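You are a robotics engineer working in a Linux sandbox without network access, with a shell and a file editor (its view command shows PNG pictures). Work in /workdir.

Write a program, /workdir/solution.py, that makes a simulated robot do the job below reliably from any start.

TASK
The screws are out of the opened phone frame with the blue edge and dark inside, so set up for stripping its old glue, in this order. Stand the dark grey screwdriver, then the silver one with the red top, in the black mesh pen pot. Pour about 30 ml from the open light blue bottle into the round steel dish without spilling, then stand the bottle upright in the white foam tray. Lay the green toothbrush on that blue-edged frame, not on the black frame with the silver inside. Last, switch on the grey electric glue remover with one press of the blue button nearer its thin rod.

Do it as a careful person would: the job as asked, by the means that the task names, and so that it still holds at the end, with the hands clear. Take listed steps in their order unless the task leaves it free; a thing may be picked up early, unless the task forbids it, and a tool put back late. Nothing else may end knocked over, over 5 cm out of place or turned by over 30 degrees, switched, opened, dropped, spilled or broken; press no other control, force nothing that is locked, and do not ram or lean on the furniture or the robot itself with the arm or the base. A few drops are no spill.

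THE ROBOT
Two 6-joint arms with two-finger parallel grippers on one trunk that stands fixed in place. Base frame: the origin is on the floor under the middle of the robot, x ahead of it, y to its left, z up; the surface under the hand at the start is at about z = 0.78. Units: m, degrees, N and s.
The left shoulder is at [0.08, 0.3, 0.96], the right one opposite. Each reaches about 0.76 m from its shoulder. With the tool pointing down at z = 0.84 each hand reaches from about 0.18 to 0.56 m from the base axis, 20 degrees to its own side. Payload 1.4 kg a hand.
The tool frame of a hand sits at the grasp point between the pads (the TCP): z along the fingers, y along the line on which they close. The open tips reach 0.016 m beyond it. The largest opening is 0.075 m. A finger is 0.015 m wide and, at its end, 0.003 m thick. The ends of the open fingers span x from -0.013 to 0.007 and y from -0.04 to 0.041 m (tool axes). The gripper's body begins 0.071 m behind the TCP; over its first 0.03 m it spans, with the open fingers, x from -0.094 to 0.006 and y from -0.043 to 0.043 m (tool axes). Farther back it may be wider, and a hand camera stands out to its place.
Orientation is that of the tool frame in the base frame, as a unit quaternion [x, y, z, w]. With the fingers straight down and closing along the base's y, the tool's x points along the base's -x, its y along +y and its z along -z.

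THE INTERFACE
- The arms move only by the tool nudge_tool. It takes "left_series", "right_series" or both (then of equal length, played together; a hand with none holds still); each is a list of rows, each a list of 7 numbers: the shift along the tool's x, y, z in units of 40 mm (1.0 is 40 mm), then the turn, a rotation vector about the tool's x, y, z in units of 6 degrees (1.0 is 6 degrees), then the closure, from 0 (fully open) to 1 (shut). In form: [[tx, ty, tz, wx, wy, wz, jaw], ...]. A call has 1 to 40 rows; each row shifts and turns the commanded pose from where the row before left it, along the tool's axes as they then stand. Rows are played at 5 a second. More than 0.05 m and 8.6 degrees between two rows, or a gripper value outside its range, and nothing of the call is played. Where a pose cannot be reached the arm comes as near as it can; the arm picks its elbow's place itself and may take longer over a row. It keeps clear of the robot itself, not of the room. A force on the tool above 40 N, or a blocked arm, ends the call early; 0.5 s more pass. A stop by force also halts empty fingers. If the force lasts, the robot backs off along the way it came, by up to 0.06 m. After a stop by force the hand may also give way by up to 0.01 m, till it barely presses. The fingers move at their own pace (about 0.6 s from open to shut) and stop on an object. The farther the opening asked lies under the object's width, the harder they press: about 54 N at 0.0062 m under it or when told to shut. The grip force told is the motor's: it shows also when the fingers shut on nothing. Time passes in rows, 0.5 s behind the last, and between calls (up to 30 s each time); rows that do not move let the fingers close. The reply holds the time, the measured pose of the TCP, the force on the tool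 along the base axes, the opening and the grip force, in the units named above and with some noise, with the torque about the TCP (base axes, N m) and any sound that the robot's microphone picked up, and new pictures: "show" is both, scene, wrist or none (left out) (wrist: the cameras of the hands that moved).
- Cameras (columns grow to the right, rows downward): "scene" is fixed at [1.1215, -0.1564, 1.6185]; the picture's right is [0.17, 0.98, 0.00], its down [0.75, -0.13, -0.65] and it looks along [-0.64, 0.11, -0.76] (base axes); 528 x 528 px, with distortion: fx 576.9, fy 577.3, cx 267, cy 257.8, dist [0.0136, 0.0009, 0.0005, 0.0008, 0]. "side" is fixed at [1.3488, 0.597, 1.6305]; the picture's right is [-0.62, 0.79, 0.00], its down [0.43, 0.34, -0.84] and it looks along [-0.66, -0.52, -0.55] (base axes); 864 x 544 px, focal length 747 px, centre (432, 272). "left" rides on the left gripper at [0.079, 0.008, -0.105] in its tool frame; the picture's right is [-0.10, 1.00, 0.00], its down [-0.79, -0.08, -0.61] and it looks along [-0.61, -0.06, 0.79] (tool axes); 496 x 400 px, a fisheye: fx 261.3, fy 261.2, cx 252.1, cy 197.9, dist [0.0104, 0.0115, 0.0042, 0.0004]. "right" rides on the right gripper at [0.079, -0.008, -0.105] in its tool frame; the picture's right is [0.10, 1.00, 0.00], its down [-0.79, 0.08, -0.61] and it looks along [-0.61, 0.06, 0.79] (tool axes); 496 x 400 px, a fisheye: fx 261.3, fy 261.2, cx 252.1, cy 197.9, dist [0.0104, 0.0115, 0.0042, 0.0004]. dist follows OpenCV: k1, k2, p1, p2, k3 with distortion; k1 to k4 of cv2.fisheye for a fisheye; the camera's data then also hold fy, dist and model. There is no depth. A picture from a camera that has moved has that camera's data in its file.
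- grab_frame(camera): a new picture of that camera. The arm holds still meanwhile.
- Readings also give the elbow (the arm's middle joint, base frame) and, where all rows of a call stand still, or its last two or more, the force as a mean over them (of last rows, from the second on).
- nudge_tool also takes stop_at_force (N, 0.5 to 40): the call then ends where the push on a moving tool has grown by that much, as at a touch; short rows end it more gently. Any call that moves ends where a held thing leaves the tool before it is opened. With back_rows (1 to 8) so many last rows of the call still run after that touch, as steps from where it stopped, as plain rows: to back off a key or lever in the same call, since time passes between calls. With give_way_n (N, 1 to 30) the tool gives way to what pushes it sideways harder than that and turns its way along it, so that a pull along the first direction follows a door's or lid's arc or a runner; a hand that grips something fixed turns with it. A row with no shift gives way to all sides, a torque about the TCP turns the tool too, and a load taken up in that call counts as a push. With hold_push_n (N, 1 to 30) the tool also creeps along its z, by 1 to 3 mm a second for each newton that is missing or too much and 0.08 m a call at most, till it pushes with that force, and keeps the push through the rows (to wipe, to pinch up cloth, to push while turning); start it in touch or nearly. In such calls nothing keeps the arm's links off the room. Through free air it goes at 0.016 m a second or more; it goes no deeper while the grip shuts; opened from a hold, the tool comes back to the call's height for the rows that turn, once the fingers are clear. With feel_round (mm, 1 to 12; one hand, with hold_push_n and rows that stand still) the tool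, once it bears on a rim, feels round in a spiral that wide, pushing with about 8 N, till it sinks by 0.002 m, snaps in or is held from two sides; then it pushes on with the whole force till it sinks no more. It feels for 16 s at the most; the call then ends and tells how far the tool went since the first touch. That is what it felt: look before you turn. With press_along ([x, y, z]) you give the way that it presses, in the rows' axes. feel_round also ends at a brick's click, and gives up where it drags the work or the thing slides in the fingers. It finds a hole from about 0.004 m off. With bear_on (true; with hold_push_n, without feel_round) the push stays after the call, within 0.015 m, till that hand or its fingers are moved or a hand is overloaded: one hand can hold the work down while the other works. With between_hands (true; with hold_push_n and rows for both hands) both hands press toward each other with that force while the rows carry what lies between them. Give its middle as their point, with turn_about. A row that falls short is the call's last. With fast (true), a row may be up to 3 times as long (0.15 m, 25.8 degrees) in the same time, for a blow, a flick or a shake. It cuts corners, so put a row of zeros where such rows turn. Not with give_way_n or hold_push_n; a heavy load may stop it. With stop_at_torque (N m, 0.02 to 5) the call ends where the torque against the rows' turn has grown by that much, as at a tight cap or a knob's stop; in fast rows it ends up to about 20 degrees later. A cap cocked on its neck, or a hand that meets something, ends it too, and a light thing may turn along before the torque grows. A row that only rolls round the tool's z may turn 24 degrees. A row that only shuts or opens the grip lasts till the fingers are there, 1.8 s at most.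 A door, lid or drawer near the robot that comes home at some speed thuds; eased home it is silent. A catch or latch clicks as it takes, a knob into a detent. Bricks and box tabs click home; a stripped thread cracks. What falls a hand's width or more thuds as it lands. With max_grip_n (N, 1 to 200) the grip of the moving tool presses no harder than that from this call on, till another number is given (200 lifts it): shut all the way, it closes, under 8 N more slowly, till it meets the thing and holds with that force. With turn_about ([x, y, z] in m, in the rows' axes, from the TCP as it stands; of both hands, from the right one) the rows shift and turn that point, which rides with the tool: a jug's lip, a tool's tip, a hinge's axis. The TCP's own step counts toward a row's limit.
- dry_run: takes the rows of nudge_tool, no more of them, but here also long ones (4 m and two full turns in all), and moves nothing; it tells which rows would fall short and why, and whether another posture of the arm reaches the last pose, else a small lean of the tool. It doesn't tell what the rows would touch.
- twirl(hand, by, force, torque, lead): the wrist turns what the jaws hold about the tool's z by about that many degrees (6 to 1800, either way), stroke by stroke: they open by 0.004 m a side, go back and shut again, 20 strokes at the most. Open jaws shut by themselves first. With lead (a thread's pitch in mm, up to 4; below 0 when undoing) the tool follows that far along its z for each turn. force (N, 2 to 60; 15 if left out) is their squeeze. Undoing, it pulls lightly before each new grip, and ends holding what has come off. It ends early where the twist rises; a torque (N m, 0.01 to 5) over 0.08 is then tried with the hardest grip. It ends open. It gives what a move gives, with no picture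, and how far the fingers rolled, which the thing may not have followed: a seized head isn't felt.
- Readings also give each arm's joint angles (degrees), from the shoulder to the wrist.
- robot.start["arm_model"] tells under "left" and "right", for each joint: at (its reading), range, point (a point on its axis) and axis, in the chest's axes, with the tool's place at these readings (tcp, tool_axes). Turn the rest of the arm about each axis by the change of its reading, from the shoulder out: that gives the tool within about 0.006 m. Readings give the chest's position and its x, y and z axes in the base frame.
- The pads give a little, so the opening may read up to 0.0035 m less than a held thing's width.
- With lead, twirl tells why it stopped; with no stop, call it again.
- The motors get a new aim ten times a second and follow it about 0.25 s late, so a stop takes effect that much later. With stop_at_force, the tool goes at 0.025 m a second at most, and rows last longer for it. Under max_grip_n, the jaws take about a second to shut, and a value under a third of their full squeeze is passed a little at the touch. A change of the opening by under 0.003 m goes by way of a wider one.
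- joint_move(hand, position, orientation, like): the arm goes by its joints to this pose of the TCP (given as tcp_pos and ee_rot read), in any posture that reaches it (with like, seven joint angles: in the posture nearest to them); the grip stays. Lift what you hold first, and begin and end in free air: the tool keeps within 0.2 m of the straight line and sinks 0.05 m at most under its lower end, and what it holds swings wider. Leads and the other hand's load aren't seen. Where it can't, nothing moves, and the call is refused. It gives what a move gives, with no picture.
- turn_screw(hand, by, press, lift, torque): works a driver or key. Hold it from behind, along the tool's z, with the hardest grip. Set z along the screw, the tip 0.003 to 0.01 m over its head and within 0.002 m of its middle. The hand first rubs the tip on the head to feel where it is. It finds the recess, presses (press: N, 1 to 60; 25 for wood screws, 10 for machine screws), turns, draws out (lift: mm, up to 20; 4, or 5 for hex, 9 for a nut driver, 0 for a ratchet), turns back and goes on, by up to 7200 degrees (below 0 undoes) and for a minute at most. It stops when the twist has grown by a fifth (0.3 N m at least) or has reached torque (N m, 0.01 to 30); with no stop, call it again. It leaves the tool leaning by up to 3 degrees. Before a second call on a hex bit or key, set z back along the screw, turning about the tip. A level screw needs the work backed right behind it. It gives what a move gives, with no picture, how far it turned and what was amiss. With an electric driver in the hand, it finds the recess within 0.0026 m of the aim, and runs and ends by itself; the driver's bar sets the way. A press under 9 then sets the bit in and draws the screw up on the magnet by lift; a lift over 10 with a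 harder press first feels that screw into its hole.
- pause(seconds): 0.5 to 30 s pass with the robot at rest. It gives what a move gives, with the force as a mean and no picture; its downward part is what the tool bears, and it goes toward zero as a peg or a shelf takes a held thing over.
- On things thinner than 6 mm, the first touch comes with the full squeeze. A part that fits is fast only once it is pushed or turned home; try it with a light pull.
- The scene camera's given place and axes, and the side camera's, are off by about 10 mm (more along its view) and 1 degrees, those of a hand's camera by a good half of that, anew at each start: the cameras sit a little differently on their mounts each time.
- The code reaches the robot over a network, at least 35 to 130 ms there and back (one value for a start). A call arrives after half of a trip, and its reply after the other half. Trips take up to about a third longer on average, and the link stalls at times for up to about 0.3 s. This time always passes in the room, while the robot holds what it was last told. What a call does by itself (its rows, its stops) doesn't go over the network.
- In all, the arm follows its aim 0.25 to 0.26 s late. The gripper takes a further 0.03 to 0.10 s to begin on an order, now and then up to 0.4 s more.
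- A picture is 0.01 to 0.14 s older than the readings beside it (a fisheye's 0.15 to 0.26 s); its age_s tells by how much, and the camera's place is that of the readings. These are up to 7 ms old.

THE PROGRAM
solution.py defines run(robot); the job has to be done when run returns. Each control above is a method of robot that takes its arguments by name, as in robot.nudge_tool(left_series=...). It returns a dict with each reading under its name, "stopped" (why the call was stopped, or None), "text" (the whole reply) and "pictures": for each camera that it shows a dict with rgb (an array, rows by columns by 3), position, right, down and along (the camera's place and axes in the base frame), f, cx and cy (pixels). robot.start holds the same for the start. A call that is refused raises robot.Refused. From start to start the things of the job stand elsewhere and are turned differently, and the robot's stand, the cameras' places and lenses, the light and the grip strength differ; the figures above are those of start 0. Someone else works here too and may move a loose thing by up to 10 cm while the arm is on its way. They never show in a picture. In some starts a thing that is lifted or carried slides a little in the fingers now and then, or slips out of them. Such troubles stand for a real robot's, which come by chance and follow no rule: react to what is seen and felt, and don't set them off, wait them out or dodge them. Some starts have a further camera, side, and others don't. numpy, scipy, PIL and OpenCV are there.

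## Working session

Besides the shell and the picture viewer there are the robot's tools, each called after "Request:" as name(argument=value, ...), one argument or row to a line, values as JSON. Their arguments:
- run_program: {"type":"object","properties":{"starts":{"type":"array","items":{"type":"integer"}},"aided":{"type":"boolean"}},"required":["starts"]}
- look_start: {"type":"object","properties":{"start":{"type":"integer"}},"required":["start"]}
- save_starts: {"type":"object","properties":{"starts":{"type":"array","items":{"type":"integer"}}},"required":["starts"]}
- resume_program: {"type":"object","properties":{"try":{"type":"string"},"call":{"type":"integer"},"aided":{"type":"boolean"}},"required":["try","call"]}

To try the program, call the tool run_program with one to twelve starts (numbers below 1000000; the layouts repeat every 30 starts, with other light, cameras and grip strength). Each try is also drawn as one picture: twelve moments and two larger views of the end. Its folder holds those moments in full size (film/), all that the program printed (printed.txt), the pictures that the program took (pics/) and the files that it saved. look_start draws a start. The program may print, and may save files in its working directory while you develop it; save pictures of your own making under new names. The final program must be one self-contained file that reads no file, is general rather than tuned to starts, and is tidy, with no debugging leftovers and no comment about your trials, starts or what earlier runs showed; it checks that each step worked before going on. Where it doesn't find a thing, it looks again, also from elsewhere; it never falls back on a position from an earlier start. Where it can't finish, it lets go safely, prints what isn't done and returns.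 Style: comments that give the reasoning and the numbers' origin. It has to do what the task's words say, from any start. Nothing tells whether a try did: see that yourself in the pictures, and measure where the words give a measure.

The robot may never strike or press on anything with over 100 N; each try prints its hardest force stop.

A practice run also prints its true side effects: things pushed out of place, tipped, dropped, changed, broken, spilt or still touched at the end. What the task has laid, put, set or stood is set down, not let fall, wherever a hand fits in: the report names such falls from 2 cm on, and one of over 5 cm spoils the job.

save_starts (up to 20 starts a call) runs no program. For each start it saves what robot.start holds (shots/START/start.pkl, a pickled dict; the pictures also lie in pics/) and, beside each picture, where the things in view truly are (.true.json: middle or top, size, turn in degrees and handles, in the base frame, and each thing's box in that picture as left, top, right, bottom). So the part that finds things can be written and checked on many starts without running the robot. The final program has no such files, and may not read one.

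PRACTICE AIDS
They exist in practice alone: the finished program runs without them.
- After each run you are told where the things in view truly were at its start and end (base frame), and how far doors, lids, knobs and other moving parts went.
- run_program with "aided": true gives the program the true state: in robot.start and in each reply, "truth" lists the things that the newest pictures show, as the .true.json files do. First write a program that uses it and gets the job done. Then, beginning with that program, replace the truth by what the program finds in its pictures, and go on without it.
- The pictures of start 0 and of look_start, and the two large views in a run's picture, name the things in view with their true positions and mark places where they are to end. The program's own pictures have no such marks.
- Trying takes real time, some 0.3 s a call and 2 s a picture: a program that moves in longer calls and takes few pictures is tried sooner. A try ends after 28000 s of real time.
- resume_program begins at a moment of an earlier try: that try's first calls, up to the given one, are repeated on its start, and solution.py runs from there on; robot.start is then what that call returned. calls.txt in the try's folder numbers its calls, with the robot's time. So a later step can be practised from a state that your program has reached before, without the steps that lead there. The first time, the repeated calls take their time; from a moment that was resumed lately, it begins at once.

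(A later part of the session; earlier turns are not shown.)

```bash
cd /workdir && cat src/d_sight.py src/e_gauge.py
```

```text
# ---------------------------------------------------------------------------
# Finding things: each is a set of coloured patches in space, fitted to all pictures at once
# ---------------------------------------------------------------------------

def spots(xs, ys, z):
    """Sample points as rows of x, y, z and a sideways shift, which only round outlines need."""
    return np.stack(combinations(xs, ys, z, 0.0), 1)


def ring(radii, z, x=0.0, count=24):
    angle, radius = combinations(np.arange(count) * 2 * np.pi / count, radii)
    return np.stack(np.broadcast_arrays(x + radius * np.cos(angle), radius * np.sin(angle), z, 0.0), 1)


def border(x, y, z):
    along = np.linspace(-0.9, 0.9, 9)
    return np.vstack([spots(x * along, [-y, y], z), spots([-x, x], y * along[::2], z)])


def flanks(xs, aside):
    """Points on both sides of the x axis, as it is seen."""
    return np.stack(combinations(xs, 0.0, 0.0, [-aside, aside]), 1)


def skirt(points):
    """Points beside a rim. From one side the thing's wall hides them, so its foot may stand in."""
    return np.array([points, points * [1, 1, 0, 1]])


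def opposite(points):
    """Points round the end of an upright thing. It hides half of them, so those across from them may stand in."""
    return np.array([points, points * [-1, -1, 1, 1]]) + [0, 0, 0, 1e-6]   # which makes them an outline


def lathe(axis, places, radii):
    """Points just inside and just outside the outline of a round part, from wherever it is seen."""
    along = np.linspace(places[0], places[-1], 3 + int((places[-1] - places[0]) / 0.007))
    radius = np.interp(along, places, radii)
    centres = along[:, None] * np.eye(3)[axis]
    inner = np.maximum(radius - 0.0015, 0)
    return [np.vstack([np.c_[centres, sign * aside] for aside in asides for sign in (-1, 1)])
            for asides in ((inner, 0.35 * inner), (radius + 0.0015, radius + 0.0035))]


def rod(axis, places, radii):
    """Balls that fill a round thing."""
    along = np.linspace(places[0], places[-1], 2 + int((places[-1] - places[0]) / 0.008))
    return balls(along[:, None] * np.eye(3)[axis], np.interp(along, places, radii))


class Model:
    """A kind of thing. Its look is made of patches that have a colour (+1) or must not have it (-1).

    The first patch surrounds the model's origin, or the point `level` above it; the search starts
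    there and tries so many `turns`. A thing to be carried has a `shape`, and a tall one a `tube`.
    """

    def __init__(self, name, patches, level=0.007, rest=np.eye(4), axis=0, turns=1,
                 shape=np.zeros((1, 4)), tube=None, spills=False):
        self.name, self.patches, self.level, self.axis, self.turns = name, patches, level, axis, turns
        self.shape, self.tube, self.spills = shape, tube, spills
        self.rest = shift(z=BENCH) @ rest   # its pose when it rests on the bench at the base's origin

    def lying(self, x, y, yaw):
        return shift(x, y) @ turn("z", yaw) @ self.rest

    def rate(self, patch, frames, views):
        """How well one patch fits, from 0 to 1, for each of these poses of the thing."""
        points, shade, sign = patch
        layers, points = len(points) if points.ndim == 3 else 1, points.reshape(-1, 4)
        centres = apply(frames, points[:, :3]).astype(np.float32)
        total = weights = 0
        for view in views:
            where, worth = centres, view.detail(frames[:, :3, 3])
            if points[:, 3].any():   # an outline is only good when it is seen from the side
                across = np.cross(frames[:, :3, self.axis], unit(frames[:, :3, 3] - view.eye))
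                where = centres + (points[:, 3:] * unit(across)[:, None]).astype(np.float32)
                worth = worth * (1.0 if isinstance(view, TopView) else (across ** 2).sum(1))
            seen = view.sample(view.tones, where)
            seen = seen.reshape(len(frames), layers, -1, 4)
            weight = seen[..., 3].min(1) * worth[:, None]
            total = total + (weight * (sign * (likeness(seen, shade) - 0.5)).max(1)).sum(1)
            weights = weights + weight.sum(1)
        return 0.5 + total / (weights + 0.01 * weight.shape[1])   # what no picture shows is undecided

    def score(self, frames, views):
        """The harmonic mean over the patches, which one bad patch pulls down."""
        return 1 / np.mean([1 / (0.1 + self.rate(patch, frames, views)) for patch in self.patches], 0) - 0.1

    def fit(self, posed, guess, spread, views, rounds=7):
        """Improve the numbers from which `posed` makes a pose, by trying random ones near the best."""
        random, spread = np.random.default_rng(0), np.array(spread, float)
        first, scale = guess, spread + 1e-9
        for _ in range(rounds):
            trials = guess + spread * random.normal(size=(50 * len(spread), len(spread)))
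            # What the pictures leave open stays as it was guessed.
            cost = 0.004 * np.square((trials - first) / scale).sum(1) - self.score(posed(*trials.T), views)
            elite = trials[np.argsort(cost)[:5 * len(spread)]]
            guess, spread = elite.mean(0), 0.3 * spread + 0.8 * elite.std(0)
        return self.score(posed(*guess)[None], views)[0], guess

    def candidates(self, top):
        """Places and turns that look promising in a top view; each patch weeds out more of them."""
        cells = top.grid[::2, ::2][(top.on_bench & (likeness(top.tones, self.patches[0][1]) > 0.3))[::2, ::2]]
        cell, yaw = combinations(np.arange(len(cells)), np.arange(self.turns) * 2 * np.pi / self.turns)
        guesses, cost = np.c_[cells[cell.astype(int), :2], yaw], np.zeros(len(yaw))
        for points, shade, sign in self.patches:
            points = points.reshape(-1, 4)
            points = points[abs(points[:, 2] + self.rest[2, 3] - top.grid[0, 0, 2]) < 0.013]
            if len(points) and len(guesses):
                points = points[::max(1, len(points) * len(guesses) // 1500000) | 1]
                rate = self.rate((points, shade, sign), self.lying(*guesses.T), [top])
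                guesses, cost = guesses[rate > 0.2], (cost + 1 / (0.1 + rate))[rate > 0.2]
        guesses = guesses[np.argsort(cost)]
        distinct = []
        while len(guesses) and len(distinct) < 8:
            distinct.append(guesses[0])
            guesses = guesses[(np.linalg.norm(guesses[:, :2] - guesses[0, :2], axis=1) > 0.02)
                              | (np.cos(guesses[:, 2] - guesses[0, 2]) < 0.5)]
        return distinct

    def refit(self, frame, views, spread=0.002, rounds=7):
        """The best score and resting pose near this one."""
        place = frame[:3, 3]
        views = sorted(views, key=lambda view: -view.detail(place) * view.sample(view.usable, place[None])[0])[:6]
        spread = [spread, spread, 12 * spread] if self.turns > 1 else [2 * spread, 2 * spread, 0]
        score, guess = self.fit(self.lying, np.r_[place[:2], heading(frame)], spread, views, rounds)
        return score, self.lying(*guess)

    def find(self, views, top):
        """Scores and poses at which the thing may be resting on the bench, the best first."""
        rough = [self.refit(self.lying(*guess), views, 0.004, 3) for guess in self.candidates(top)]
        rough.sort(key=lambda fit: -fit[0])
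        return sorted((self.refit(frame, views) for _, frame in rough[:3]), key=lambda fit: -fit[0])


class TopView(View):
    """The bench as from straight above, sharp at one height: the median of each cell's best views."""

    CELL = 0.0015

    def __init__(self, views, level, low, high):
        self.grid = plan_grid(*(np.arange(low[k], high[k], self.CELL) for k in (0, 1)), BENCH + level)
        self.frame = shift(y=1.0, z=1000.0)
        seen = np.array([view.sample(view.tones, self.grid.astype(np.float32)) for view in views])
        weights = seen[..., 3] * [view.detail(self.grid) for view in views]
        order = np.argsort(-weights, 0)[:5]
        seen = np.take_along_axis(seen, order[..., None], 0)
        count = (seen[..., 3] > 0.99).sum(0)
        seen = np.sort(np.where(seen[..., 3:] > 0.99, seen, 9), 0)
        self.tones = np.take_along_axis(seen, np.maximum(count - 1, 0)[None, ..., None] // 2, 0)[0]
        self.tones[..., 3] = count > 0
        ground = cv2.erode((likeness(self.tones, GROUND) > 0.5).astype(np.uint8), np.ones((9, 9)))
        self.on_bench = np.zeros(ground.shape, np.uint8)
        if ground.any():
            cv2.fillConvexPoly(self.on_bench, cv2.convexHull(cv2.findNonZero(ground)), 1)
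        self.on_bench = cv2.dilate(self.on_bench, np.ones((31, 31))) > 0

    def pixels(self, points):
        return ((points - self.grid[0, 0]) / self.CELL)[..., 1::-1]

    def detail(self, points):
        return np.ones(points.shape[:-1])


def round_part(axis, places, radii, shade, stout=1.0):
    """The two patches of a round part: its colour inside its outline, and not just outside."""
    inside, outside = lathe(axis, places, radii)
    return [(inside, shade, 1), (outside * [1, 1, 1, stout], shade, -1)]


def tip_surround(x):
    """Bare ground on both sides of a screwdriver's bit, which ends at x, and beyond it."""
    return (np.vstack([spots(x - np.array([0, 0.006, 0.012, 0.018]), [-0.005, 0.005], 0.004),
                       spots(x + np.array([0.004, 0.007]), 0, 0)]) * [1, 1, 0, 1], GROUND, 1)


# All sizes are measured in close pictures of the things. The screwdrivers' x runs toward the tip,
# and their wide caps tilt them by 2 degrees.
GREY_DRIVER = Model("dark grey screwdriver", [
    *round_part(0, [-0.023, 0.023, 0.031], [0.0062, 0.0062, 0.003], DARK), tip_surround(0.053),
    *round_part(0, [-0.052, -0.026], [0.0045, 0.0045], DARK), (flanks(np.linspace(-0.02, 0.03, 6), 0.011), GROUND, 1),
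    (flanks([-0.064, -0.06, -0.056], 0.0068), DARK, 1),
    (spots(np.linspace(0.035, 0.05, 5), 0, 0), GROUND, -1)], rest=shift(z=0.0068) @ turn("y", 0.035), turns=90,
    shape=rod(0, [-0.06, -0.05, 0.023, 0.034, 0.053], [0.009, 0.006, 0.006, 0.002, 0.002]))
SILVER_DRIVER = Model("silver screwdriver", [
    (flanks([-0.003, 0, 0.003], 0.0058), RED, 1), *round_part(0, [0.009, 0.062], [0.0047, 0.0047], SILVER),
    tip_surround(0.133), *round_part(0, [0.064, 0.07, 0.091, 0.103], [0.0047, 0.0057, 0.0057, 0.003], SILVER),
    (flanks([-0.008, 0.008], 0.0065), RED, -1),
    (spots(np.linspace(0.108, 0.13, 6), 0, 0), GROUND, -1)], rest=shift(z=0.0085) @ turn("y", 0.035), turns=90,
    shape=rod(0, [0.0, 0.01, 0.095, 0.106, 0.133], [0.0075, 0.005, 0.006, 0.002, 0.002]))
# The toothbrush is 11 mm thick one way and 15 mm the other, and may lie either way.
TOOTHBRUSH = Model("green toothbrush", [
    *round_part(0, [-0.029, 0.0, 0.025], [0.0055, 0.006, 0.0045], GREEN, 1.25),
    *round_part(0, [-0.074, -0.033], [0.0055, 0.0055], DARK, 1.2),
    (lathe(0, [-0.09, -0.078], [0.004, 0.0055])[0], GREEN, 1),
    (spots(np.linspace(0.03, 0.05, 5), 0, 0), GREEN, 1)], rest=shift(z=0.006), turns=90,
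    shape=rod(0, [-0.09, 0.09], [0.008, 0.008]))
POT = Model("pen pot", [
    (ring([0.015, 0.036], 0.003), DARK, 1), (skirt(ring([0.0425, 0.046], 0.098)), DARK, -1),
    (ring(0.039, 0.096, count=48), DARK, 1), (ring([0.0425, 0.045], 0.099), DARK, -1),
    (skirt(ring(0.05, 0.098)), GROUND, 1)], tube=(0.04, 0.098, 0.003))
# The bottle's label covers one side from 62 mm up. Its neck is black inside.
BOTTLE = Model("light blue bottle", [
    (lathe(2, [0.015, 0.055], [0.0178, 0.0178])[0], LIGHT_BLUE, 1),
    (lathe(2, [0.01, 0.088], [0.0183, 0.0183])[1], LIGHT_BLUE, -1), (ring(0.01, 0.028, count=8), LIGHT_BLUE, 1),
    (ring([0.003, 0.007], 0.118, count=12), LIGHT_BLUE + BLACK, 1), (opposite(ring(0.012, 0.122)), LIGHT_BLUE + BLACK, -1),
    (opposite(ring(0.022, 0.0)), LIGHT_BLUE, -1)], 0.028, axis=2, spills=True,
    shape=rod(2, [0.012, 0.09, 0.108, 0.116], [0.019, 0.019, 0.011, 0.011]), tube=(0.019, 0.123, 0.019))
DISH = Model("steel dish", [
    (ring([0.008, 0.02], 0.015), SILVER, 1), (ring([0.039, 0.043], 0.025), STEEL, 1),
    (skirt(ring(0.047, 0.025)), STEEL, -1), (skirt(ring([0.049, 0.055], 0.025)), GROUND, 1)], 0.028,
    tube=(0.046, 0.025, 0.046))
TRAY = Model("white foam tray", [
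    (spots(np.linspace(-0.07, 0.07, 7), [-0.025, 0, 0.025], 0.005), WHITE, 1),
    (border(0.087, 0.043, 0.014), SILVER, 1), (skirt(border(0.092, 0.048, 0.014)), SILVER, -1),
    (skirt(border(0.097, 0.053, 0.014)), GROUND, 1)], turns=60)
FRAME = Model("blue-edged phone frame", [
    (spots(np.linspace(-0.035, 0.034, 6), [-0.02, 0, 0.02], 0.005), DARK, 1),
    (spots(np.linspace(-0.06, 0.06, 13), [-0.0305, 0.0305], 0.007), SILVER, 1),
    (spots(0.041, np.linspace(-0.024, 0.024, 9), 0.006), SILVER, 1),
    (spots([-0.056, -0.05, 0.049, 0.053], [-0.015, 0, 0.015], 0.005), DARK, 1),
    (border(0.085, 0.042, 0.008), GROUND, 1)], turns=90)
# Its origin lies under the power button; the rod points along x and the other button is 42 mm back.
REMOVER = Model("glue remover", [
    (ring(0.0035, 0.028, count=12), BLUE, 1), (ring(0.0035, 0.028, -0.042, 12), BLUE, 1),
    (np.vstack([ring(radius, 0.028, x, 8) for x in (0, -0.042) for radius in (0.008, 0.011)]), BLUE, -1),
    (spots([-0.072, -0.066, -0.06, -0.054], [-0.006, 0, 0.006], 0.026), STEEL, 1),
    (spots([0.035, 0.045, 0.055], [-0.006, 0.006], 0.014), GROUND, 1),
    (spots(np.linspace(0.025, 0.08, 12), 0, 0.014), GROUND, -1)], 0.028, turns=72)
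THINGS = [GREY_DRIVER, SILVER_DRIVER, TOOTHBRUSH, POT, BOTTLE, DISH, TRAY, FRAME, REMOVER]


def face(radii, x):
    """Rings on a screwdriver's end."""
    return ring(radii, x, count=16)[:, [2, 0, 1, 3]]


# The same things as they look in their places. In the pot, the caps' faces show: the grey driver's
# is light with a dark edge, and the silver one's is red. Both have a dark cross in the middle.
POTTED = {
    GREY_DRIVER: Model(GREY_DRIVER.name, [
        (face([0.0045, 0.0055], -0.066), CAP, 1), (face(0.0083, -0.065), CAP, -1), (face(0.0008, -0.066), CAP, -1)]),
    SILVER_DRIVER: Model(SILVER_DRIVER.name, [
        (face([0.0045, 0.006], -0.004), CRIMSON, 1), (face(0.0105, -0.001), CRIMSON, -1)])}
LAID_BRUSH = Model(TOOTHBRUSH.name, [TOOTHBRUSH.patches[k] for k in (0, 1, 2, 4, 5)], rest=shift(z=0.017), turns=90)
STOOD_BOTTLE = Model(BOTTLE.name, BOTTLE.patches, 0.028, shift(z=0.004), axis=2)


class Gauge:
    """Measures the clear liquid in the dish by how far refraction lifts the shiny edge of its floor."""

    # The inside as radius and height over the floor, measured in close pictures:
    # a flat floor, a fillet, and a sloping wall up to the rim.
    INSIDE = np.array([[0.0, 0.0], [0.0328, 0.0], [0.0355, 0.0009], [0.0376, 0.0033], [0.0445, 0.0233]])
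    RIM, INDEX = 0.045, 1.35   # the rim's outer radius; water bends light by 1.33 and alcohol by 1.37

    def __init__(self, view, dish, known):
        """Take a picture with a `known` amount as the reference. Later ones must be from the same place."""
        self.camera, self.lookout = view.camera, pose(position=-dish[:3, 3]) @ view.tool
        self.depths = np.linspace(0, 0.015, 151)
        areas = np.pi * np.interp(self.depths[1:], *self.INSIDE[1:, ::-1].T) ** 2
        self.volumes = 1e6 * self.depths[1] * np.r_[0, np.cumsum(areas)]
        self.reference = self.edges(view, self.rim(view, dish), np.interp(known, self.volumes, self.depths))

    def rim(self, view, dish):
        """The middle of the rim as this very picture shows it, to a fraction of a pixel."""
        centre, outward = dish[:3, 3] + DISH.tube[1] * UP, ring(1.0, 0.0, count=120)[:, :3]
        for reach in (0.008, 0.003, 0.002):
            steps = np.linspace(-reach, reach, 41)
            colours = view.sample(view.smooth, centre + outward[:, None] * (self.RIM + steps)[:, None])
            # Going outward, grey steel turns to orange: the bench, or its mirror image in the outer wall.
            rise = ndimage.gaussian_filter1d(colours[..., 0] - colours[..., 2], 0.008 / reach, order=1)
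            rays = centre + self.RIM * outward - view.eye
            slopes = outward - UP * ((outward * rays).sum(1) / rays[:, 2])[:, None]
            found, move = steps[rise.argmax(1)], np.zeros(3)
            for tolerance in (reach, 0.001, 0.0004, 0.0004):
                weight = rise.max(1).clip(0) / (1 + ((found - slopes @ move) / tolerance) ** 2)
                move = np.linalg.lstsq(slopes * weight[:, None], found * weight, rcond=None)[0]
            centre = centre + move
        return centre

    def edges(self, view, rim, depth):
        """How the brightness changes across the far fillet, looked up where this depth would show it."""
        radii = np.linspace(0.029, 0.0392, 52)
        heights = np.interp(radii, *self.INSIDE.T)
        angles = np.arctan2(*(rim - view.eye)[1::-1]) + np.linspace(-1.1, 1.1, 100)[:, None]
        points = rim + np.stack(np.broadcast_arrays(radii * np.cos(angles), radii * np.sin(angles),
                                                    heights - self.INSIDE[-1, 1]), -1)
        rays = unit(points - view.eye)
        bent = np.sqrt(self.INDEX ** 2 - 1 + rays[..., 2] ** 2)   # Snell's law
        lift = np.maximum(depth - heights, 0) * (1 / abs(rays[..., 2]) - 1 / bent)
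        shade = view.sample(view.tones, points + lift[..., None] * rays * [1, 1, 0])[..., 0]
        return unit(ndimage.gaussian_filter1d(shade.mean(0), 1.5, order=1))

    def read(self, view, dish):
        """The millilitres in the dish, and how well (0 to 1) its floor then matches the reference."""
        rim = self.rim(view, dish)
        matches = [self.edges(view, rim, depth) @ self.reference for depth in self.depths]
        return self.volumes[np.argmax(matches)], max(matches)
```

```bash
cd /workdir && cat src/f_cell.py src/g_ways.py
```

```text
# ---------------------------------------------------------------------------
# Getting to know the bench
# ---------------------------------------------------------------------------

class Cell:
    """The robot at its bench: both arms, the calibration and the obstacles."""

    def __init__(self, robot):
        self.robot, self.room = robot, Room()
        self.survey = Survey({side: Chain(robot.start, side) for side in SIDES})
        self.arms = {side: Arm(robot, side, self.survey, self.room) for side in SIDES}
        self.arms["left"].other, self.arms["right"].other = self.arms["right"], self.arms["left"]
        self.fixed = [camera for camera in ("scene", "side") if camera in robot.start["pictures"]]

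    def overview(self):
        """New pictures from the fixed cameras."""
        return [self.survey.place(View(camera, self.robot.grab_frame(camera=camera)["pictures"][camera]))
                for camera in self.fixed]

    def rest_pose(self, arm):
        """High and drawn in, where the hand hides nothing and is clear of the tallest thing."""
        return shift(0.27, arm.chain.base[1], BENCH + 0.33) @ turn("y", -0.6) @ DOWN

    def park(self, arm):
        if np.linalg.norm((arm.tool - self.rest_pose(arm))[:3, 3]) > 0.03:
            arm.travel(self.rest_pose(arm))

    def rise(self, arm):
        """Leave the start posture. Nothing is known of the bench yet, so the way is upward."""
        for tilt in (0.0, 0.2, 0.3):   # a tightly folded arm can only rise with its hand tilting forward
            raised = pose((turn("y", -tilt) @ arm.tool)[:3, :3], arm.tool[:3, 3] + 0.04 * UP)
            path = arm.chain.backward(np.array([raised, self.rest_pose(arm), self.rest_pose(arm)]))
            path[1, 3] = path[:, 3].min()   # and the elbow has to open before the wrist bends
            if not np.isnan(path).any() and arm.allowed(path):
                return arm.drive(path)
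        raise Setback(f"the {arm.side} arm cannot leave its start posture")

    def look_round(self, arm, count):
        """Take pictures of the bench from postures as unlike each other as possible."""
        survey = self.survey
        mine = [view for view in survey.views if view.camera == arm.side]
        tried = [np.nan_to_num(arm.chain.backward(view.tool)) for view in mine]
        size = 2500
        tools = (shift(*arm.chain.base[:2]) @ turn("z", arm.random.uniform(-1.3, 1.3, size))
                 @ shift(x=arm.random.uniform(0.25, 0.55, size), z=BENCH + arm.random.uniform(0.14, 0.36, size))
                 @ turn("y", -arm.random.uniform(-0.1, 0.7, size)) @ turn("x", arm.random.uniform(-0.45, 0.45, size))
                 @ DOWN @ turn("z", arm.random.uniform(-1.6, 1.6, size)))
        q = arm.chain.backward(tools)
        good = arm.slack(q) > 0.12
        good[good] = arm.gap(q[good], FULL_OPEN) > 0.035
        tools, q = tools[good], q[good]
        # How many of the marks near this arm each picture would show, within 0.45 m and 45 degrees.
        marks = survey.marks[np.linalg.norm(survey.marks - arm.chain.base, axis=1) < 0.72]
        lines = apply(inverse(tools @ inverse(mine[0].tool) @ mine[0].frame), marks)
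        far = np.linalg.norm(lines, axis=-1)
        shown = ((far < 0.45) & (lines[..., 2] > 0.7 * far) & (lines[..., 1] < 0)).sum(1)
        good = shown >= np.percentile(shown, 60)
        tools, q, chosen = tools[good], q[good], []
        for _ in range(count):
            unlike = np.linalg.norm((q[:, None] - np.array(tried)) * [1.3, 1.3, 1, 1, 1.3, 0.7], axis=-1).min(1)
            chosen.append(unlike.argmax())
            tried.append(q[chosen[-1]])
        arm.opening = FULL_OPEN
        while chosen:
            nearest = min(chosen, key=lambda k: abs(q[k] - arm.q).max())
            chosen.remove(nearest)
            arm.travel(tools[nearest])
            survey.add(arm.look())

    def get_bearings(self):
        """Calibrate the cameras and the arms, and map the obstacles."""
        pictures = self.robot.start["pictures"]
        for arm in self.arms.values():
            self.rise(arm)
        for view in self.overview():
            self.survey.add(view)
        for side, arm in self.arms.items():
            told = pose(Rotation.from_quat(self.robot.start[side + "_ee_rot"]).as_matrix(),
                        self.robot.start[side + "_tcp_pos"])
            self.survey.add(View(side, pictures[side], told, self.robot.start[side + "_grip_width"]))
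        for side, arm in self.arms.items():
            self.look_round(arm, 4)             # above everything that could stand there
            self.room.carve(self.survey.views)
            self.look_round(arm, 3)             # lower, now that the obstacles are known
            self.survey.find_tips([view for view in self.survey.views if view.camera == side][1:])
            self.park(arm)
        self.room.carve(self.survey.views)

    def watch(self):
        """New pictures from the fixed cameras, without what the arms hide."""
        bulk = np.vstack([arm.bulk() for arm in self.arms.values()])
        return [view.hide(bulk) for view in self.overview()]

    def viewpoint(self, arms, point, slant, leeway=1.1, far=0.19, avoid=()):
        """An arm and its pose for a close view of a point: `slant` off the vertical, unlike those in `avoid`."""
        best = []
        for arm in arms:
            size, draw = 20000 if arm.thing else 1500, arm.random.uniform
            ray = turn("z", draw(-np.pi, np.pi, size)) @ turn("y", draw(max(slant - leeway, 0), min(slant + leeway, 1.1), size))
            away = far * draw(1, 1.6, size)
            # The point is to lie in the picture's upper half, clear of the fingers and beside any load.
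            beside = draw(0.45, 0.6, size) * np.sign(draw(-1, 1, size)) * bool(arm.thing)
            tools = (pose(position=point) @ ray @ shift(z=away) @ turn("z", draw(-np.pi, np.pi, size))
                     @ DOWN @ turn("x", beside) @ turn("y", 0.36) @ shift(-0.079, 0, 0.105))
            q = arm.chain.backward(tools)
            good = np.flatnonzero(arm.slack(q) > 0.08)
            good = good[arm.gap(q[good], None if arm.thing else FULL_OPEN) > 0.03] if len(good) else good
            for k in good:
                line = ray[k, :3, 2]
                alike = max([line @ unit(view.eye - point) for view in avoid], default=0)
                best.append((abs(np.arccos(line[2]) - slant) + 4 * away[k] + 6 * max(alike - 0.8, 0)
                             + 0.1 * abs(q[k] - arm.q).max() + 0.3 * bool(arm.thing), arm, tools[k]))
        if not best:
            raise Setback("no hand can get a close view")
        return min(best, key=lambda option: option[0])[1:]

    def peek(self, point, slant=0.0, **options):
        """A close picture of a point, by whichever hand has the better view."""
        arm, tool = self.viewpoint(self.arms.values(), point, slant, **options)
        self.park(arm.other)
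        if not arm.thing:
            arm.opening = FULL_OPEN
        arm.travel(tool)
        return arm.look()


# ---------------------------------------------------------------------------
# Ways to grasp and to put down. Each is a function of a few free numbers, with their bounds.
# ---------------------------------------------------------------------------

BOTTLE_LIP = np.array([0.009, 0, 0.12])
ENTRY_TILT = 50   # degrees; pouring begins and ends here, well before anything flows


def optimise(merit, bounds, random):
    """The numbers with the highest merit: one wide random search, then variations on the best."""
    low, high = np.array(bounds, float).T
    trials = random.uniform(low, high, (1000 * len(low), len(low)))
    for spread in np.geomspace(0.1, 0.012, 4 + len(low)):
        values = merit(trials.T)
        best = trials[np.argsort(-values)[:10]]
        if values.max() < -5:   # nothing is even within reach
            break
        trials = np.repeat(best, 20, 0) + spread * (high - low) * random.normal(size=(200, len(low)))
        leap = random.random(trials.shape) < 0.5 / len(low)
        trials = np.where(leap, random.uniform(low, high, trials.shape), np.clip(trials, low, high))
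        trials[::20] = best
    return values.max(), best[0]


class Pinch:
    """Across a slim thing, with the hand tilted along it and the fingertips 1 mm over the bench."""

    def __init__(self, along, width, most_tilt):
        self.along, self.width, self.bounds = along, width, [(-min(most_tilt, 0.6), most_tilt), (0, 1)]

    def tools(self, frame, tilt, flip):
        middle = (frame @ shift(x=self.along))[..., :3, 3]
        # Where the thing's axis crosses a finger's two edges, from the corner at the straight one.
        # The tip is 10 mm wide and the other edge slants by 0.59.
        up = middle[..., 2] - BENCH - 0.001 + 0.01 * np.minimum(np.sin(tilt), 0)
        ends = up * np.tan(tilt), (up - 0.01 * np.sin(tilt)) * np.tan(tilt - 0.59) - 0.01 * np.cos(tilt)
        return (pose(position=middle) @ turn("z", heading(frame) + np.pi * np.round(flip))
                @ shift(x=np.mean(ends, 0), z=-up) @ turn("y", -tilt) @ DOWN @ shift(x=-FINGER_EDGE, z=-TIP))

    def fingers(self, frame, views):
        """The opening and the sideways shift that fit between the thing and its neighbours."""
        half, edges = self.width / 2, []
        steps = half + np.arange(0.004, 0.024, 0.001)
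        for sign in (-1, 1):
            points = apply(frame, plan_grid(self.along + np.array([-0.006, 0, 0.006]), sign * steps, 0))
            bare = np.max([view.sample(view.ground, points).mean(0) for view in views], 0) > 0.5
            free = steps[np.argmin(np.r_[bare[:-1], False])]
            # The fingertip is 4 mm thick; it goes midway, but 3 to 9 mm from the thing.
            edges.append(sign * np.clip((half + free - 0.004) / 2, half + 0.003, half + 0.009))
        return edges[1] - edges[0], np.mean(edges)


class Clasp:
    """Round the bottle's body, slanting down from any side."""

    width, bounds = 0.0365, [(-np.pi, np.pi), (0.8, 1.2), (0.05, 0.08)]

    def tools(self, frame, side, tilt, height):
        return (pose(position=frame[..., :3, 3]) @ turn("z", side) @ shift(z=height) @ turn("y", -tilt)
                @ DOWN @ shift(x=0.002, z=-0.002))

    def fingers(self, frame, views):
        return FULL_OPEN, 0.0


# The screwdrivers are held at or just below their caps, so that their tips reach the pot's floor
# while the fingers are at its rim. To be turned round on the bench they are held in the middle.
GRASPS = {GREY_DRIVER: Pinch(-0.059, 0.0175, 0.75), SILVER_DRIVER: Pinch(0.026, 0.0094, 0.45),
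          TOOTHBRUSH: Pinch(0.0, 0.015, 0.75), BOTTLE: Clasp()}
TURNING_GRASPS = {GREY_DRIVER: Pinch(0.005, 0.013, 0.6), SILVER_DRIVER: Pinch(0.05, 0.0094, 0.6)}


def standing(pot, model, direction, lean, spin, back, aside):
    """A screwdriver with its tip just over the pot's floor (4 mm thick), leaning toward `direction`."""
    return (pose(position=pot[:3, 3]) @ turn("z", direction) @ shift(-back, aside, 0.006) @ turn("y", lean)
            @ turn("z", spin) @ turn("y", np.pi / 2) @ shift(x=-model.shape[-1, 0]))


def into_pot(pot, model):
    """Straight down, leaning a little so that the hand stays outside the rim."""
    def frames(*numbers):
        return shift(z=np.array([0.115, 0.03, 0])) @ standing(pot, model, *numbers)[..., None, :, :]
    aside = 0.0 if model is GREY_DRIVER else 0.022   # the second one goes beside the first
    return frames, [(-np.pi, np.pi), (0.2, 0.4), (-np.pi, np.pi), (0.005, 0.028), (-aside, aside)]


def onto_frame(frame):
    """Middle on middle and lengthwise, either way round; the frame's top is 11 mm over the bench."""
    def frames(flip, askew):
        laid = frame @ turn("z", np.pi * np.round(flip) + askew) @ shift(z=0.011 + 0.007)
        return laid[..., None, :, :] @ shift(z=np.array([0.04, 0]))
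    return frames, [(0, 1), (-0.08, 0.08)]


def into_tray(tray):
    """Upright near the tray's middle; its floor is 4 mm over the bench."""
    def frames(along, spin):
        return (tray @ shift(x=along, z=0.003) @ turn("z", spin))[..., None, :, :] @ shift(z=np.array([0.05, 0]))
    return frames, [(-0.025, 0.025), (-np.pi, np.pi)]


def onto_bench(places):
    """Down onto one of these resting poses."""
    def frames(number):
        return shift(z=np.array([0.05, 0])) @ places[np.asarray(number).astype(int)][..., None, :, :]
    return frames, [(0, len(places) - 0.01)]


def over_dish(dish):
    """Tilting about the lip, which stays 10 mm short of the dish's middle and as low as it can."""
    def frames(direction, spin, more_spin, height, tilts=(ENTRY_TILT, 65, 80, 96)):
        direction, spin, more_spin, height = (np.asarray(v)[..., None] for v in (direction, spin, more_spin, height))
        tilts = np.radians(tilts)
        # The foot stays 55 mm over the bench: the dish is 25 mm high and the arm may sag by 16 mm.
        lip = np.maximum(height, 0.055 + BOTTLE_LIP[2] * np.cos(tilts) + BOTTLE_LIP[0] * np.sin(tilts))
        return (pose(position=dish[:3, 3]) @ turn("z", direction) @ shift(x=-0.01, z=lip) @ turn("y", tilts)
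                @ pose(position=-BOTTLE_LIP) @ turn("z", spin + more_spin * (tilts - 1.3)))
    return frames, [(-np.pi, np.pi), (-np.pi, np.pi), (-0.6, 0.6), (0.066, 0.09)]


def stream_gap(tools, bottles):
    """How far the falling liquid stays beyond the fingers' tips or their slanted edges."""
    stream = apply(bottles, BOTTLE_LIP[None] * UP) - np.array([0.015, 0.035, 0.06])[:, None] * UP
    x, _, z = np.moveaxis(apply(inverse(tools), stream), -1, 0)
    return np.maximum(0.64 * z - 0.77 * x - 0.012, z - TIP).min((-1, -2))


def release_width(model):
    """How far the fingers open to let go: no wider than needed, as the pot's rim is close."""
    return 0.06 if model is BOTTLE else GRASPS[model].width + 0.012


def withdrawal(model, run):
    """The poses by which the open hand leaves, after it has put a thing down along `run`."""
    return run[..., (-1, 0), :, :] @ shift(z=-0.05 if model is BOTTLE else -0.015)


def carrying_merit(arm, model, hold, ways, numbers, before=()):
    """The merit of taking a thing along these ways; `hold` is its pose in the hand."""
    legs, load, terms = list(before), carried(hold, model.shape), []
    for frames, bounds in ways:
        things, numbers = frames(*numbers[:len(bounds)]), numbers[len(bounds):]
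        run = things @ inverse(hold)[..., None, :, :]
        legs.append((run, release_width(model), load, (model.name,)))
        if model.spills and things[0, -1, 2, 2] < 0.5:
            terms.append(stream_gap(run[:, 2:], things[:, 2:]) / 0.016)
        else:
            legs.append((withdrawal(model, run), release_width(model), NOTHING, (model.name,)))
    return soft_least(np.array([arm.merit(legs), *terms]))


def fetching_merit(arm, model, frame, tool, opening, ways, numbers):
    """The merit of grasping a thing at `frame` with the hand at `tool`, and then taking it along these ways."""
    taking = tool[:, None] @ shift(z=np.array([-0.06, 0])), opening, NOTHING, (model.name,)
    return carrying_merit(arm, model, inverse(tool) @ frame, ways, numbers, [taking])
```

```bash
cd /workdir && cat src/h_hands.py
```

```text
# ---------------------------------------------------------------------------
# Finding, taking and putting down
# ---------------------------------------------------------------------------

class Handler(Cell):
    SURE = 0.68                            # things score 0.8 and more in close pictures, and others under 0.6
    EXTENT = (0.05, -0.9), (0.9, 0.7)      # the part of the bench that the arms can reach
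    ROOMY = 0.33                           # a plan with this merit leaves the fingers some 6 mm

    def __init__(self, robot):
        super().__init__(robot)
        self.places = {}   # model -> its pose, as last seen
        self.potted = {}   # screwdriver -> its pose from the pot's foot
        self.random = np.random.default_rng(0)

    # -- finding

    def remember(self, model, frame):
        self.places[model] = frame
        if model.tube:
            self.room.note_tube(model.name, frame[:2, 3], *model.tube)
        for driver, inside in self.potted.items():
            self.room.shapes[driver.name] = carried(pose(position=self.places[POT][:3, 3]) @ inside, driver.shape)

    def take_stock(self):
        views = self.survey.views
        tops = {level: TopView(views, level, *self.EXTENT) for level in {model.level for model in THINGS}}
        for model in THINGS:
            for _, frame in model.find(views, tops[model.level])[:1]:
                self.remember(model, frame)

    def guesses(self, model):
        """Where to look for a thing: where it was last, then what new and ever wider looks suggest."""
        if model in self.places:
            yield self.places[model]
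        for wider in (0, 3):
            known = len(self.survey.views)
            for arm in self.arms.values():
                if wider and not arm.thing:
                    self.look_round(arm, wider)
                self.park(arm)
            views = self.watch() + self.survey.views[known:]
            for score, frame in model.find(views, TopView(views, model.level, *self.EXTENT))[:2]:
                note("guess", model, score, frame)  #D
                if score > 0.45:
                    yield frame

    @staticmethod
    def nearby(model, guess, views):
        """The best score and pose at the guess, or else within 0.2 m of it."""
        best = model.refit(guess, views, 0.003)
        if best[0] < 0.8:
            top = TopView(views, model.level, guess[:2, 3] - 0.2, guess[:2, 3] + 0.2)
            best = max([best, *model.find(views, top)], key=lambda fit: fit[0])
        return best

    def locate(self, model):
        """Where a thing is now, from two new close pictures; they are returned too."""
        for guess in self.guesses(model):
            for _ in range(3):
                middle = apply(guess, model.shape[:, :3]).mean(0)
                far = 0.25 if model is POT else 0.19   # the fingers stay above the pot's rim
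                views = [self.peek(middle, far=far)]
                views.append(self.peek(middle, 0.6, far=far, avoid=views))
                score, frame = self.nearby(model, guess, views)
                note("locate", model, score, frame, views)  #D
                if score > self.SURE and apart(frame, guess) < 0.02:
                    self.remember(model, frame)
                    return frame, views
                # It has been moved, perhaps between the two pictures.
                score, guess = self.nearby(model, guess, views[-1:] + self.watch())
                note("moved?", model, score, guess)  #D
                if score < 0.6:
                    break
                self.remember(model, guess)
        raise Setback(f"the {model.name} is not to be found")

    def still_there(self, model, views):
        score, frame = model.refit(self.places[model], views, 0.003)
        note("there?", model, score, drift(frame, self.places[model]), views)  #D
        return score > 0.62 and drift(frame, self.places[model]) < 0.008

    def free_places(self, model):
        """Resting poses on the bare bench, with 25 mm of room all round."""
        top = TopView(self.watch(), 0.0, *self.EXTENT)
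        parts, _ = ndimage.label(likeness(top.tones, BARE) * top.tones[..., 3] < 0.5)
        bare = (parts == 0) | (np.bincount(parts.ravel())[parts] < 12)   # specks of dirt do not count
        room = ndimage.distance_transform_edt(bare, sampling=top.CELL).astype(np.float32)
        cells = top.grid[::12, ::12][room[::12, ::12] > 0.025]
        cell, yaw = combinations(np.arange(len(cells)), np.arange(16) * np.pi / 8)
        places = model.lying(*cells[cell, :2].T, yaw)
        if len(places):
            places = places[(top.sample(room, apply(places, model.shape[:, :3])) - model.shape[:, 3]).min(1) > 0.02]
        return self.random.permutation(places)

    # -- planning

    def best_of(self, merit, bounds):
        """The random search can get stuck, so it starts anew while the plan is tight."""
        results = [optimise(merit, bounds, self.random)]
        while len(results) < 4 and -5 < max(value for value, _ in results) < 0.55:
            results.append(optimise(merit, bounds, self.random))
        return max(results, key=lambda result: result[0])

    def plan_grasp(self, model, grasp, frames, ways, opening):
        """How to take a thing so that these ways go best too: the merit, the arm and its pose.

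        The thing may lie at any one of `frames`; the one that is best is returned last.
        """
        options, count = [], 1 + len(grasp.bounds)
        bounds = [(0, len(frames) - 0.01), *grasp.bounds] + [bound for _, more in ways for bound in more]
        for arm in self.arms.values():
            def merit(numbers):
                frame = frames[numbers[0].astype(int)]
                tool = grasp.tools(frame, *numbers[1:count])
                return fetching_merit(arm, model, frame, tool, opening, ways, numbers[count:])
            value, numbers = self.best_of(merit, bounds)
            note("plan", model, arm.side, value, numbers)  #D
            frame = frames[int(numbers[0])]
            options.append((value, arm, grasp.tools(frame, *numbers[1:count]), frame))
        return max(options, key=lambda option: option[0])

    def plan_way(self, arm, way):
        """The best numbers for a way, with the thing as it lies in the hand."""
        value, numbers = self.best_of(lambda numbers: carrying_merit(arm, arm.thing, arm.hold, [way], numbers), way[1])
        note("way", arm.thing, arm.side, value, numbers)  #D
        if value < 0.05:
            raise Setback(f"the {arm.thing.name} cannot get there as it is held")
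        return numbers

    def turning_plan(self, model, frame, ways, opening):
        """How to lay a screwdriver on a free place from which it gets into the pot more easily."""
        places = self.free_places(model)
        if not len(places):
            return 0, None, None, None
        grasps = [(arm, TURNING_GRASPS[model].tools(frame, tilt, flip))
                  for arm in self.arms.values() for tilt in (-0.3, 0, 0.3, 0.55) for flip in (0, 1)]
        merits = np.array([fetching_merit(arm, model, frame, np.tile(tool, (len(places), 1, 1)), opening,
                                          [onto_bench(places)], [np.arange(len(places))]) for arm, tool in grasps])
        easy = merits.max(0) >= min(0.7, merits.max() - 0.1)
        second, _, _, place = self.plan_grasp(model, GRASPS[model], places[easy], ways, GRASPS[model].width + 0.018)
        merits = merits[:, drift(places, place).argmin()]
        return min(merits.max(), second), *grasps[merits.argmax()], place

    # -- taking

    def fetch(self, model, ways, may_turn=False):
        """Find a thing and take it in a way that suits what is to follow; returns the arm."""
        frame, views = self.locate(model)
        for arm in self.arms.values():
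            self.park(arm)
        grasp = GRASPS[model]
        merit, arm, tool, _ = self.plan_grasp(model, grasp, frame[None], ways, grasp.fingers(frame, views)[0])
        if may_turn and merit < self.ROOMY:
            turning = TURNING_GRASPS[model]
            better, turner, first, place = self.turning_plan(model, frame, ways, turning.fingers(frame, views)[0])
            if better > merit + 0.1:
                self.take(turner, first, model, turning, views)
                self.remember(model, self.deliver(turner, lambda _: onto_bench(place[None])))
                return self.fetch(model, ways)
        if merit < 0.1:
            raise Setback(f"no hand can take the {model.name} to its place")
        self.take(arm, tool, model, grasp, views)
        return arm

    def take(self, arm, tool, model, grasp, views):
        """Grasp a thing that has just been located in these views, and lift it."""
        frame = self.places[model]
        opening, aside = grasp.fingers(frame, views)
        hold = inverse(tool) @ frame
        self.park(arm.other)
        arm.opening = max(opening, 0.05)
        arm.travel(tool @ shift(z=-0.06))
        view = arm.look()
        score, seen = model.refit(frame, [view])
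        note("hover", model, score, seen, drift(seen, frame), view)  #D
        if score < 0.6 or drift(seen, frame) > 0.012:
            raise Setback(f"the {model.name} is no longer where it was")
        # This picture is taken in nearly the posture of the grasp, so it has the last word sideways.
        across = tool[:3, 1] * ((seen @ inverse(hold) - tool)[:3, 3] @ tool[:3, 1])
        tool = pose(position=across + aside * frame[:3, 1]) @ tool
        arm.opening = opening
        arm.line(tool @ shift(z=-0.025))
        arm.settle(tool @ shift(z=-0.02), 0.002)
        miss = arm.settle(tool)
        note("down", model, miss, arm.tool)  #D
        if miss > 0.005:
            raise Setback(f"something is in the way of the fingers at the {model.name}")
        arm.grip(0.0)
        note("shut", model, arm.width)  #D
        if not grasp.width - 0.0055 < arm.width < grasp.width + 0.004:   # the pads give by up to 3.5 mm
            raise Setback(f"the fingers did not close on the {model.name}")
        # The pads centre the thing and square it, so only its place between them is in question.
        actual = inverse(arm.tool) @ frame
        swing = turn("y", rotvec(actual @ inverse(hold))[1])
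        arm.carry(model, pose((swing @ hold)[:3, :3], actual[:3, 3] * [1, 0, 1]))
        self.room.tubes.pop(model.name, None)
        arm.line(shift(z=0.075 if model is BOTTLE else 0.04) @ arm.tool, GENTLE)
        self.check_hold(arm, arm.look())

    def check_hold(self, arm, view):
        """Make sure that the thing is still in the hand; returns whether it lies there as before."""
        model = arm.thing
        note("hold", model, arm.width, view, arm.hold)  #D
        if arm.width < 0.003:
            arm.carry(None)
            raise Setback(f"the {model.name} has slipped out of the fingers")
        return True

    # -- putting down

    def approach(self, arm, way_to, target):
        """Bring the held thing to where its way to the target begins; returns that way and its numbers.

        On the way there the target may be moved or the thing may slide, so both are looked at again.
        """
        confirmed = target is None
        for _ in range(5):
            way = way_to(self.places.get(target))
            self.park(arm.other)
            numbers = self.plan_way(arm, way)
            entry = way[0](*numbers)[0] @ inverse(arm.hold)
            arm.travel(entry)
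            arm.settle(entry, 0.003)
            view = arm.look()
            if not self.check_hold(arm, view):
                continue
            if confirmed or self.still_there(target, [view, *self.watch()]):
                return way[0], numbers
            before = self.places[target]
            confirmed = drift(self.locate(target)[0], before) < 0.005   # then the arm only hid it
        raise Setback(f"the {arm.thing.name} cannot be lined up with its place")

    def deliver(self, arm, way_to, target=None):
        """Put the held thing down and withdraw; returns the pose in which it was let go."""
        model = arm.thing
        frames, numbers = self.approach(arm, way_to, target)
        run = frames(*numbers) @ inverse(arm.hold)
        arm.line(blend(run[-1], run[0], 0.008 / apart(run[-1], run[0])), GENTLE)
        miss = arm.settle(run[-1], 0.0015)
        view = arm.look()  #D
        note("put", model, miss, arm.width, view)  #D
        if target: self.still_there(target, [view, *self.watch()])  #D
        if miss > 0.012:
            raise Setback(f"the {model.name} met something on its way down")
        arm.grip(release_width(model))
        arm.carry(None)
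        for tool in withdrawal(model, run):
            arm.line(tool, GENTLE)
        return frames(*numbers)[-1]

    def recover(self):
        """After a setback: put down whatever is held, on a free place, and take both hands away."""
        for arm in self.arms.values():
            if not arm.thing and arm.width < FULL_OPEN - 0.01:
                arm.grip(arm.width + 0.01)
            if arm.tool[2, 3] < BENCH + 0.13:
                try:
                    arm.line(shift(z=0.04 if arm.thing else 0.01) @ arm.tool @ shift(z=0 if arm.thing else -0.04), GENTLE)
                except Setback:
                    pass   # the way to the rest pose is planned from wherever the hand is
            self.park(arm)
        for arm in self.arms.values():
            model = arm.thing
            if model:
                way = onto_bench(np.array([self.places[model], *self.free_places(model)]))
                self.remember(model, self.deliver(arm, lambda _: way))
                self.park(arm)
```

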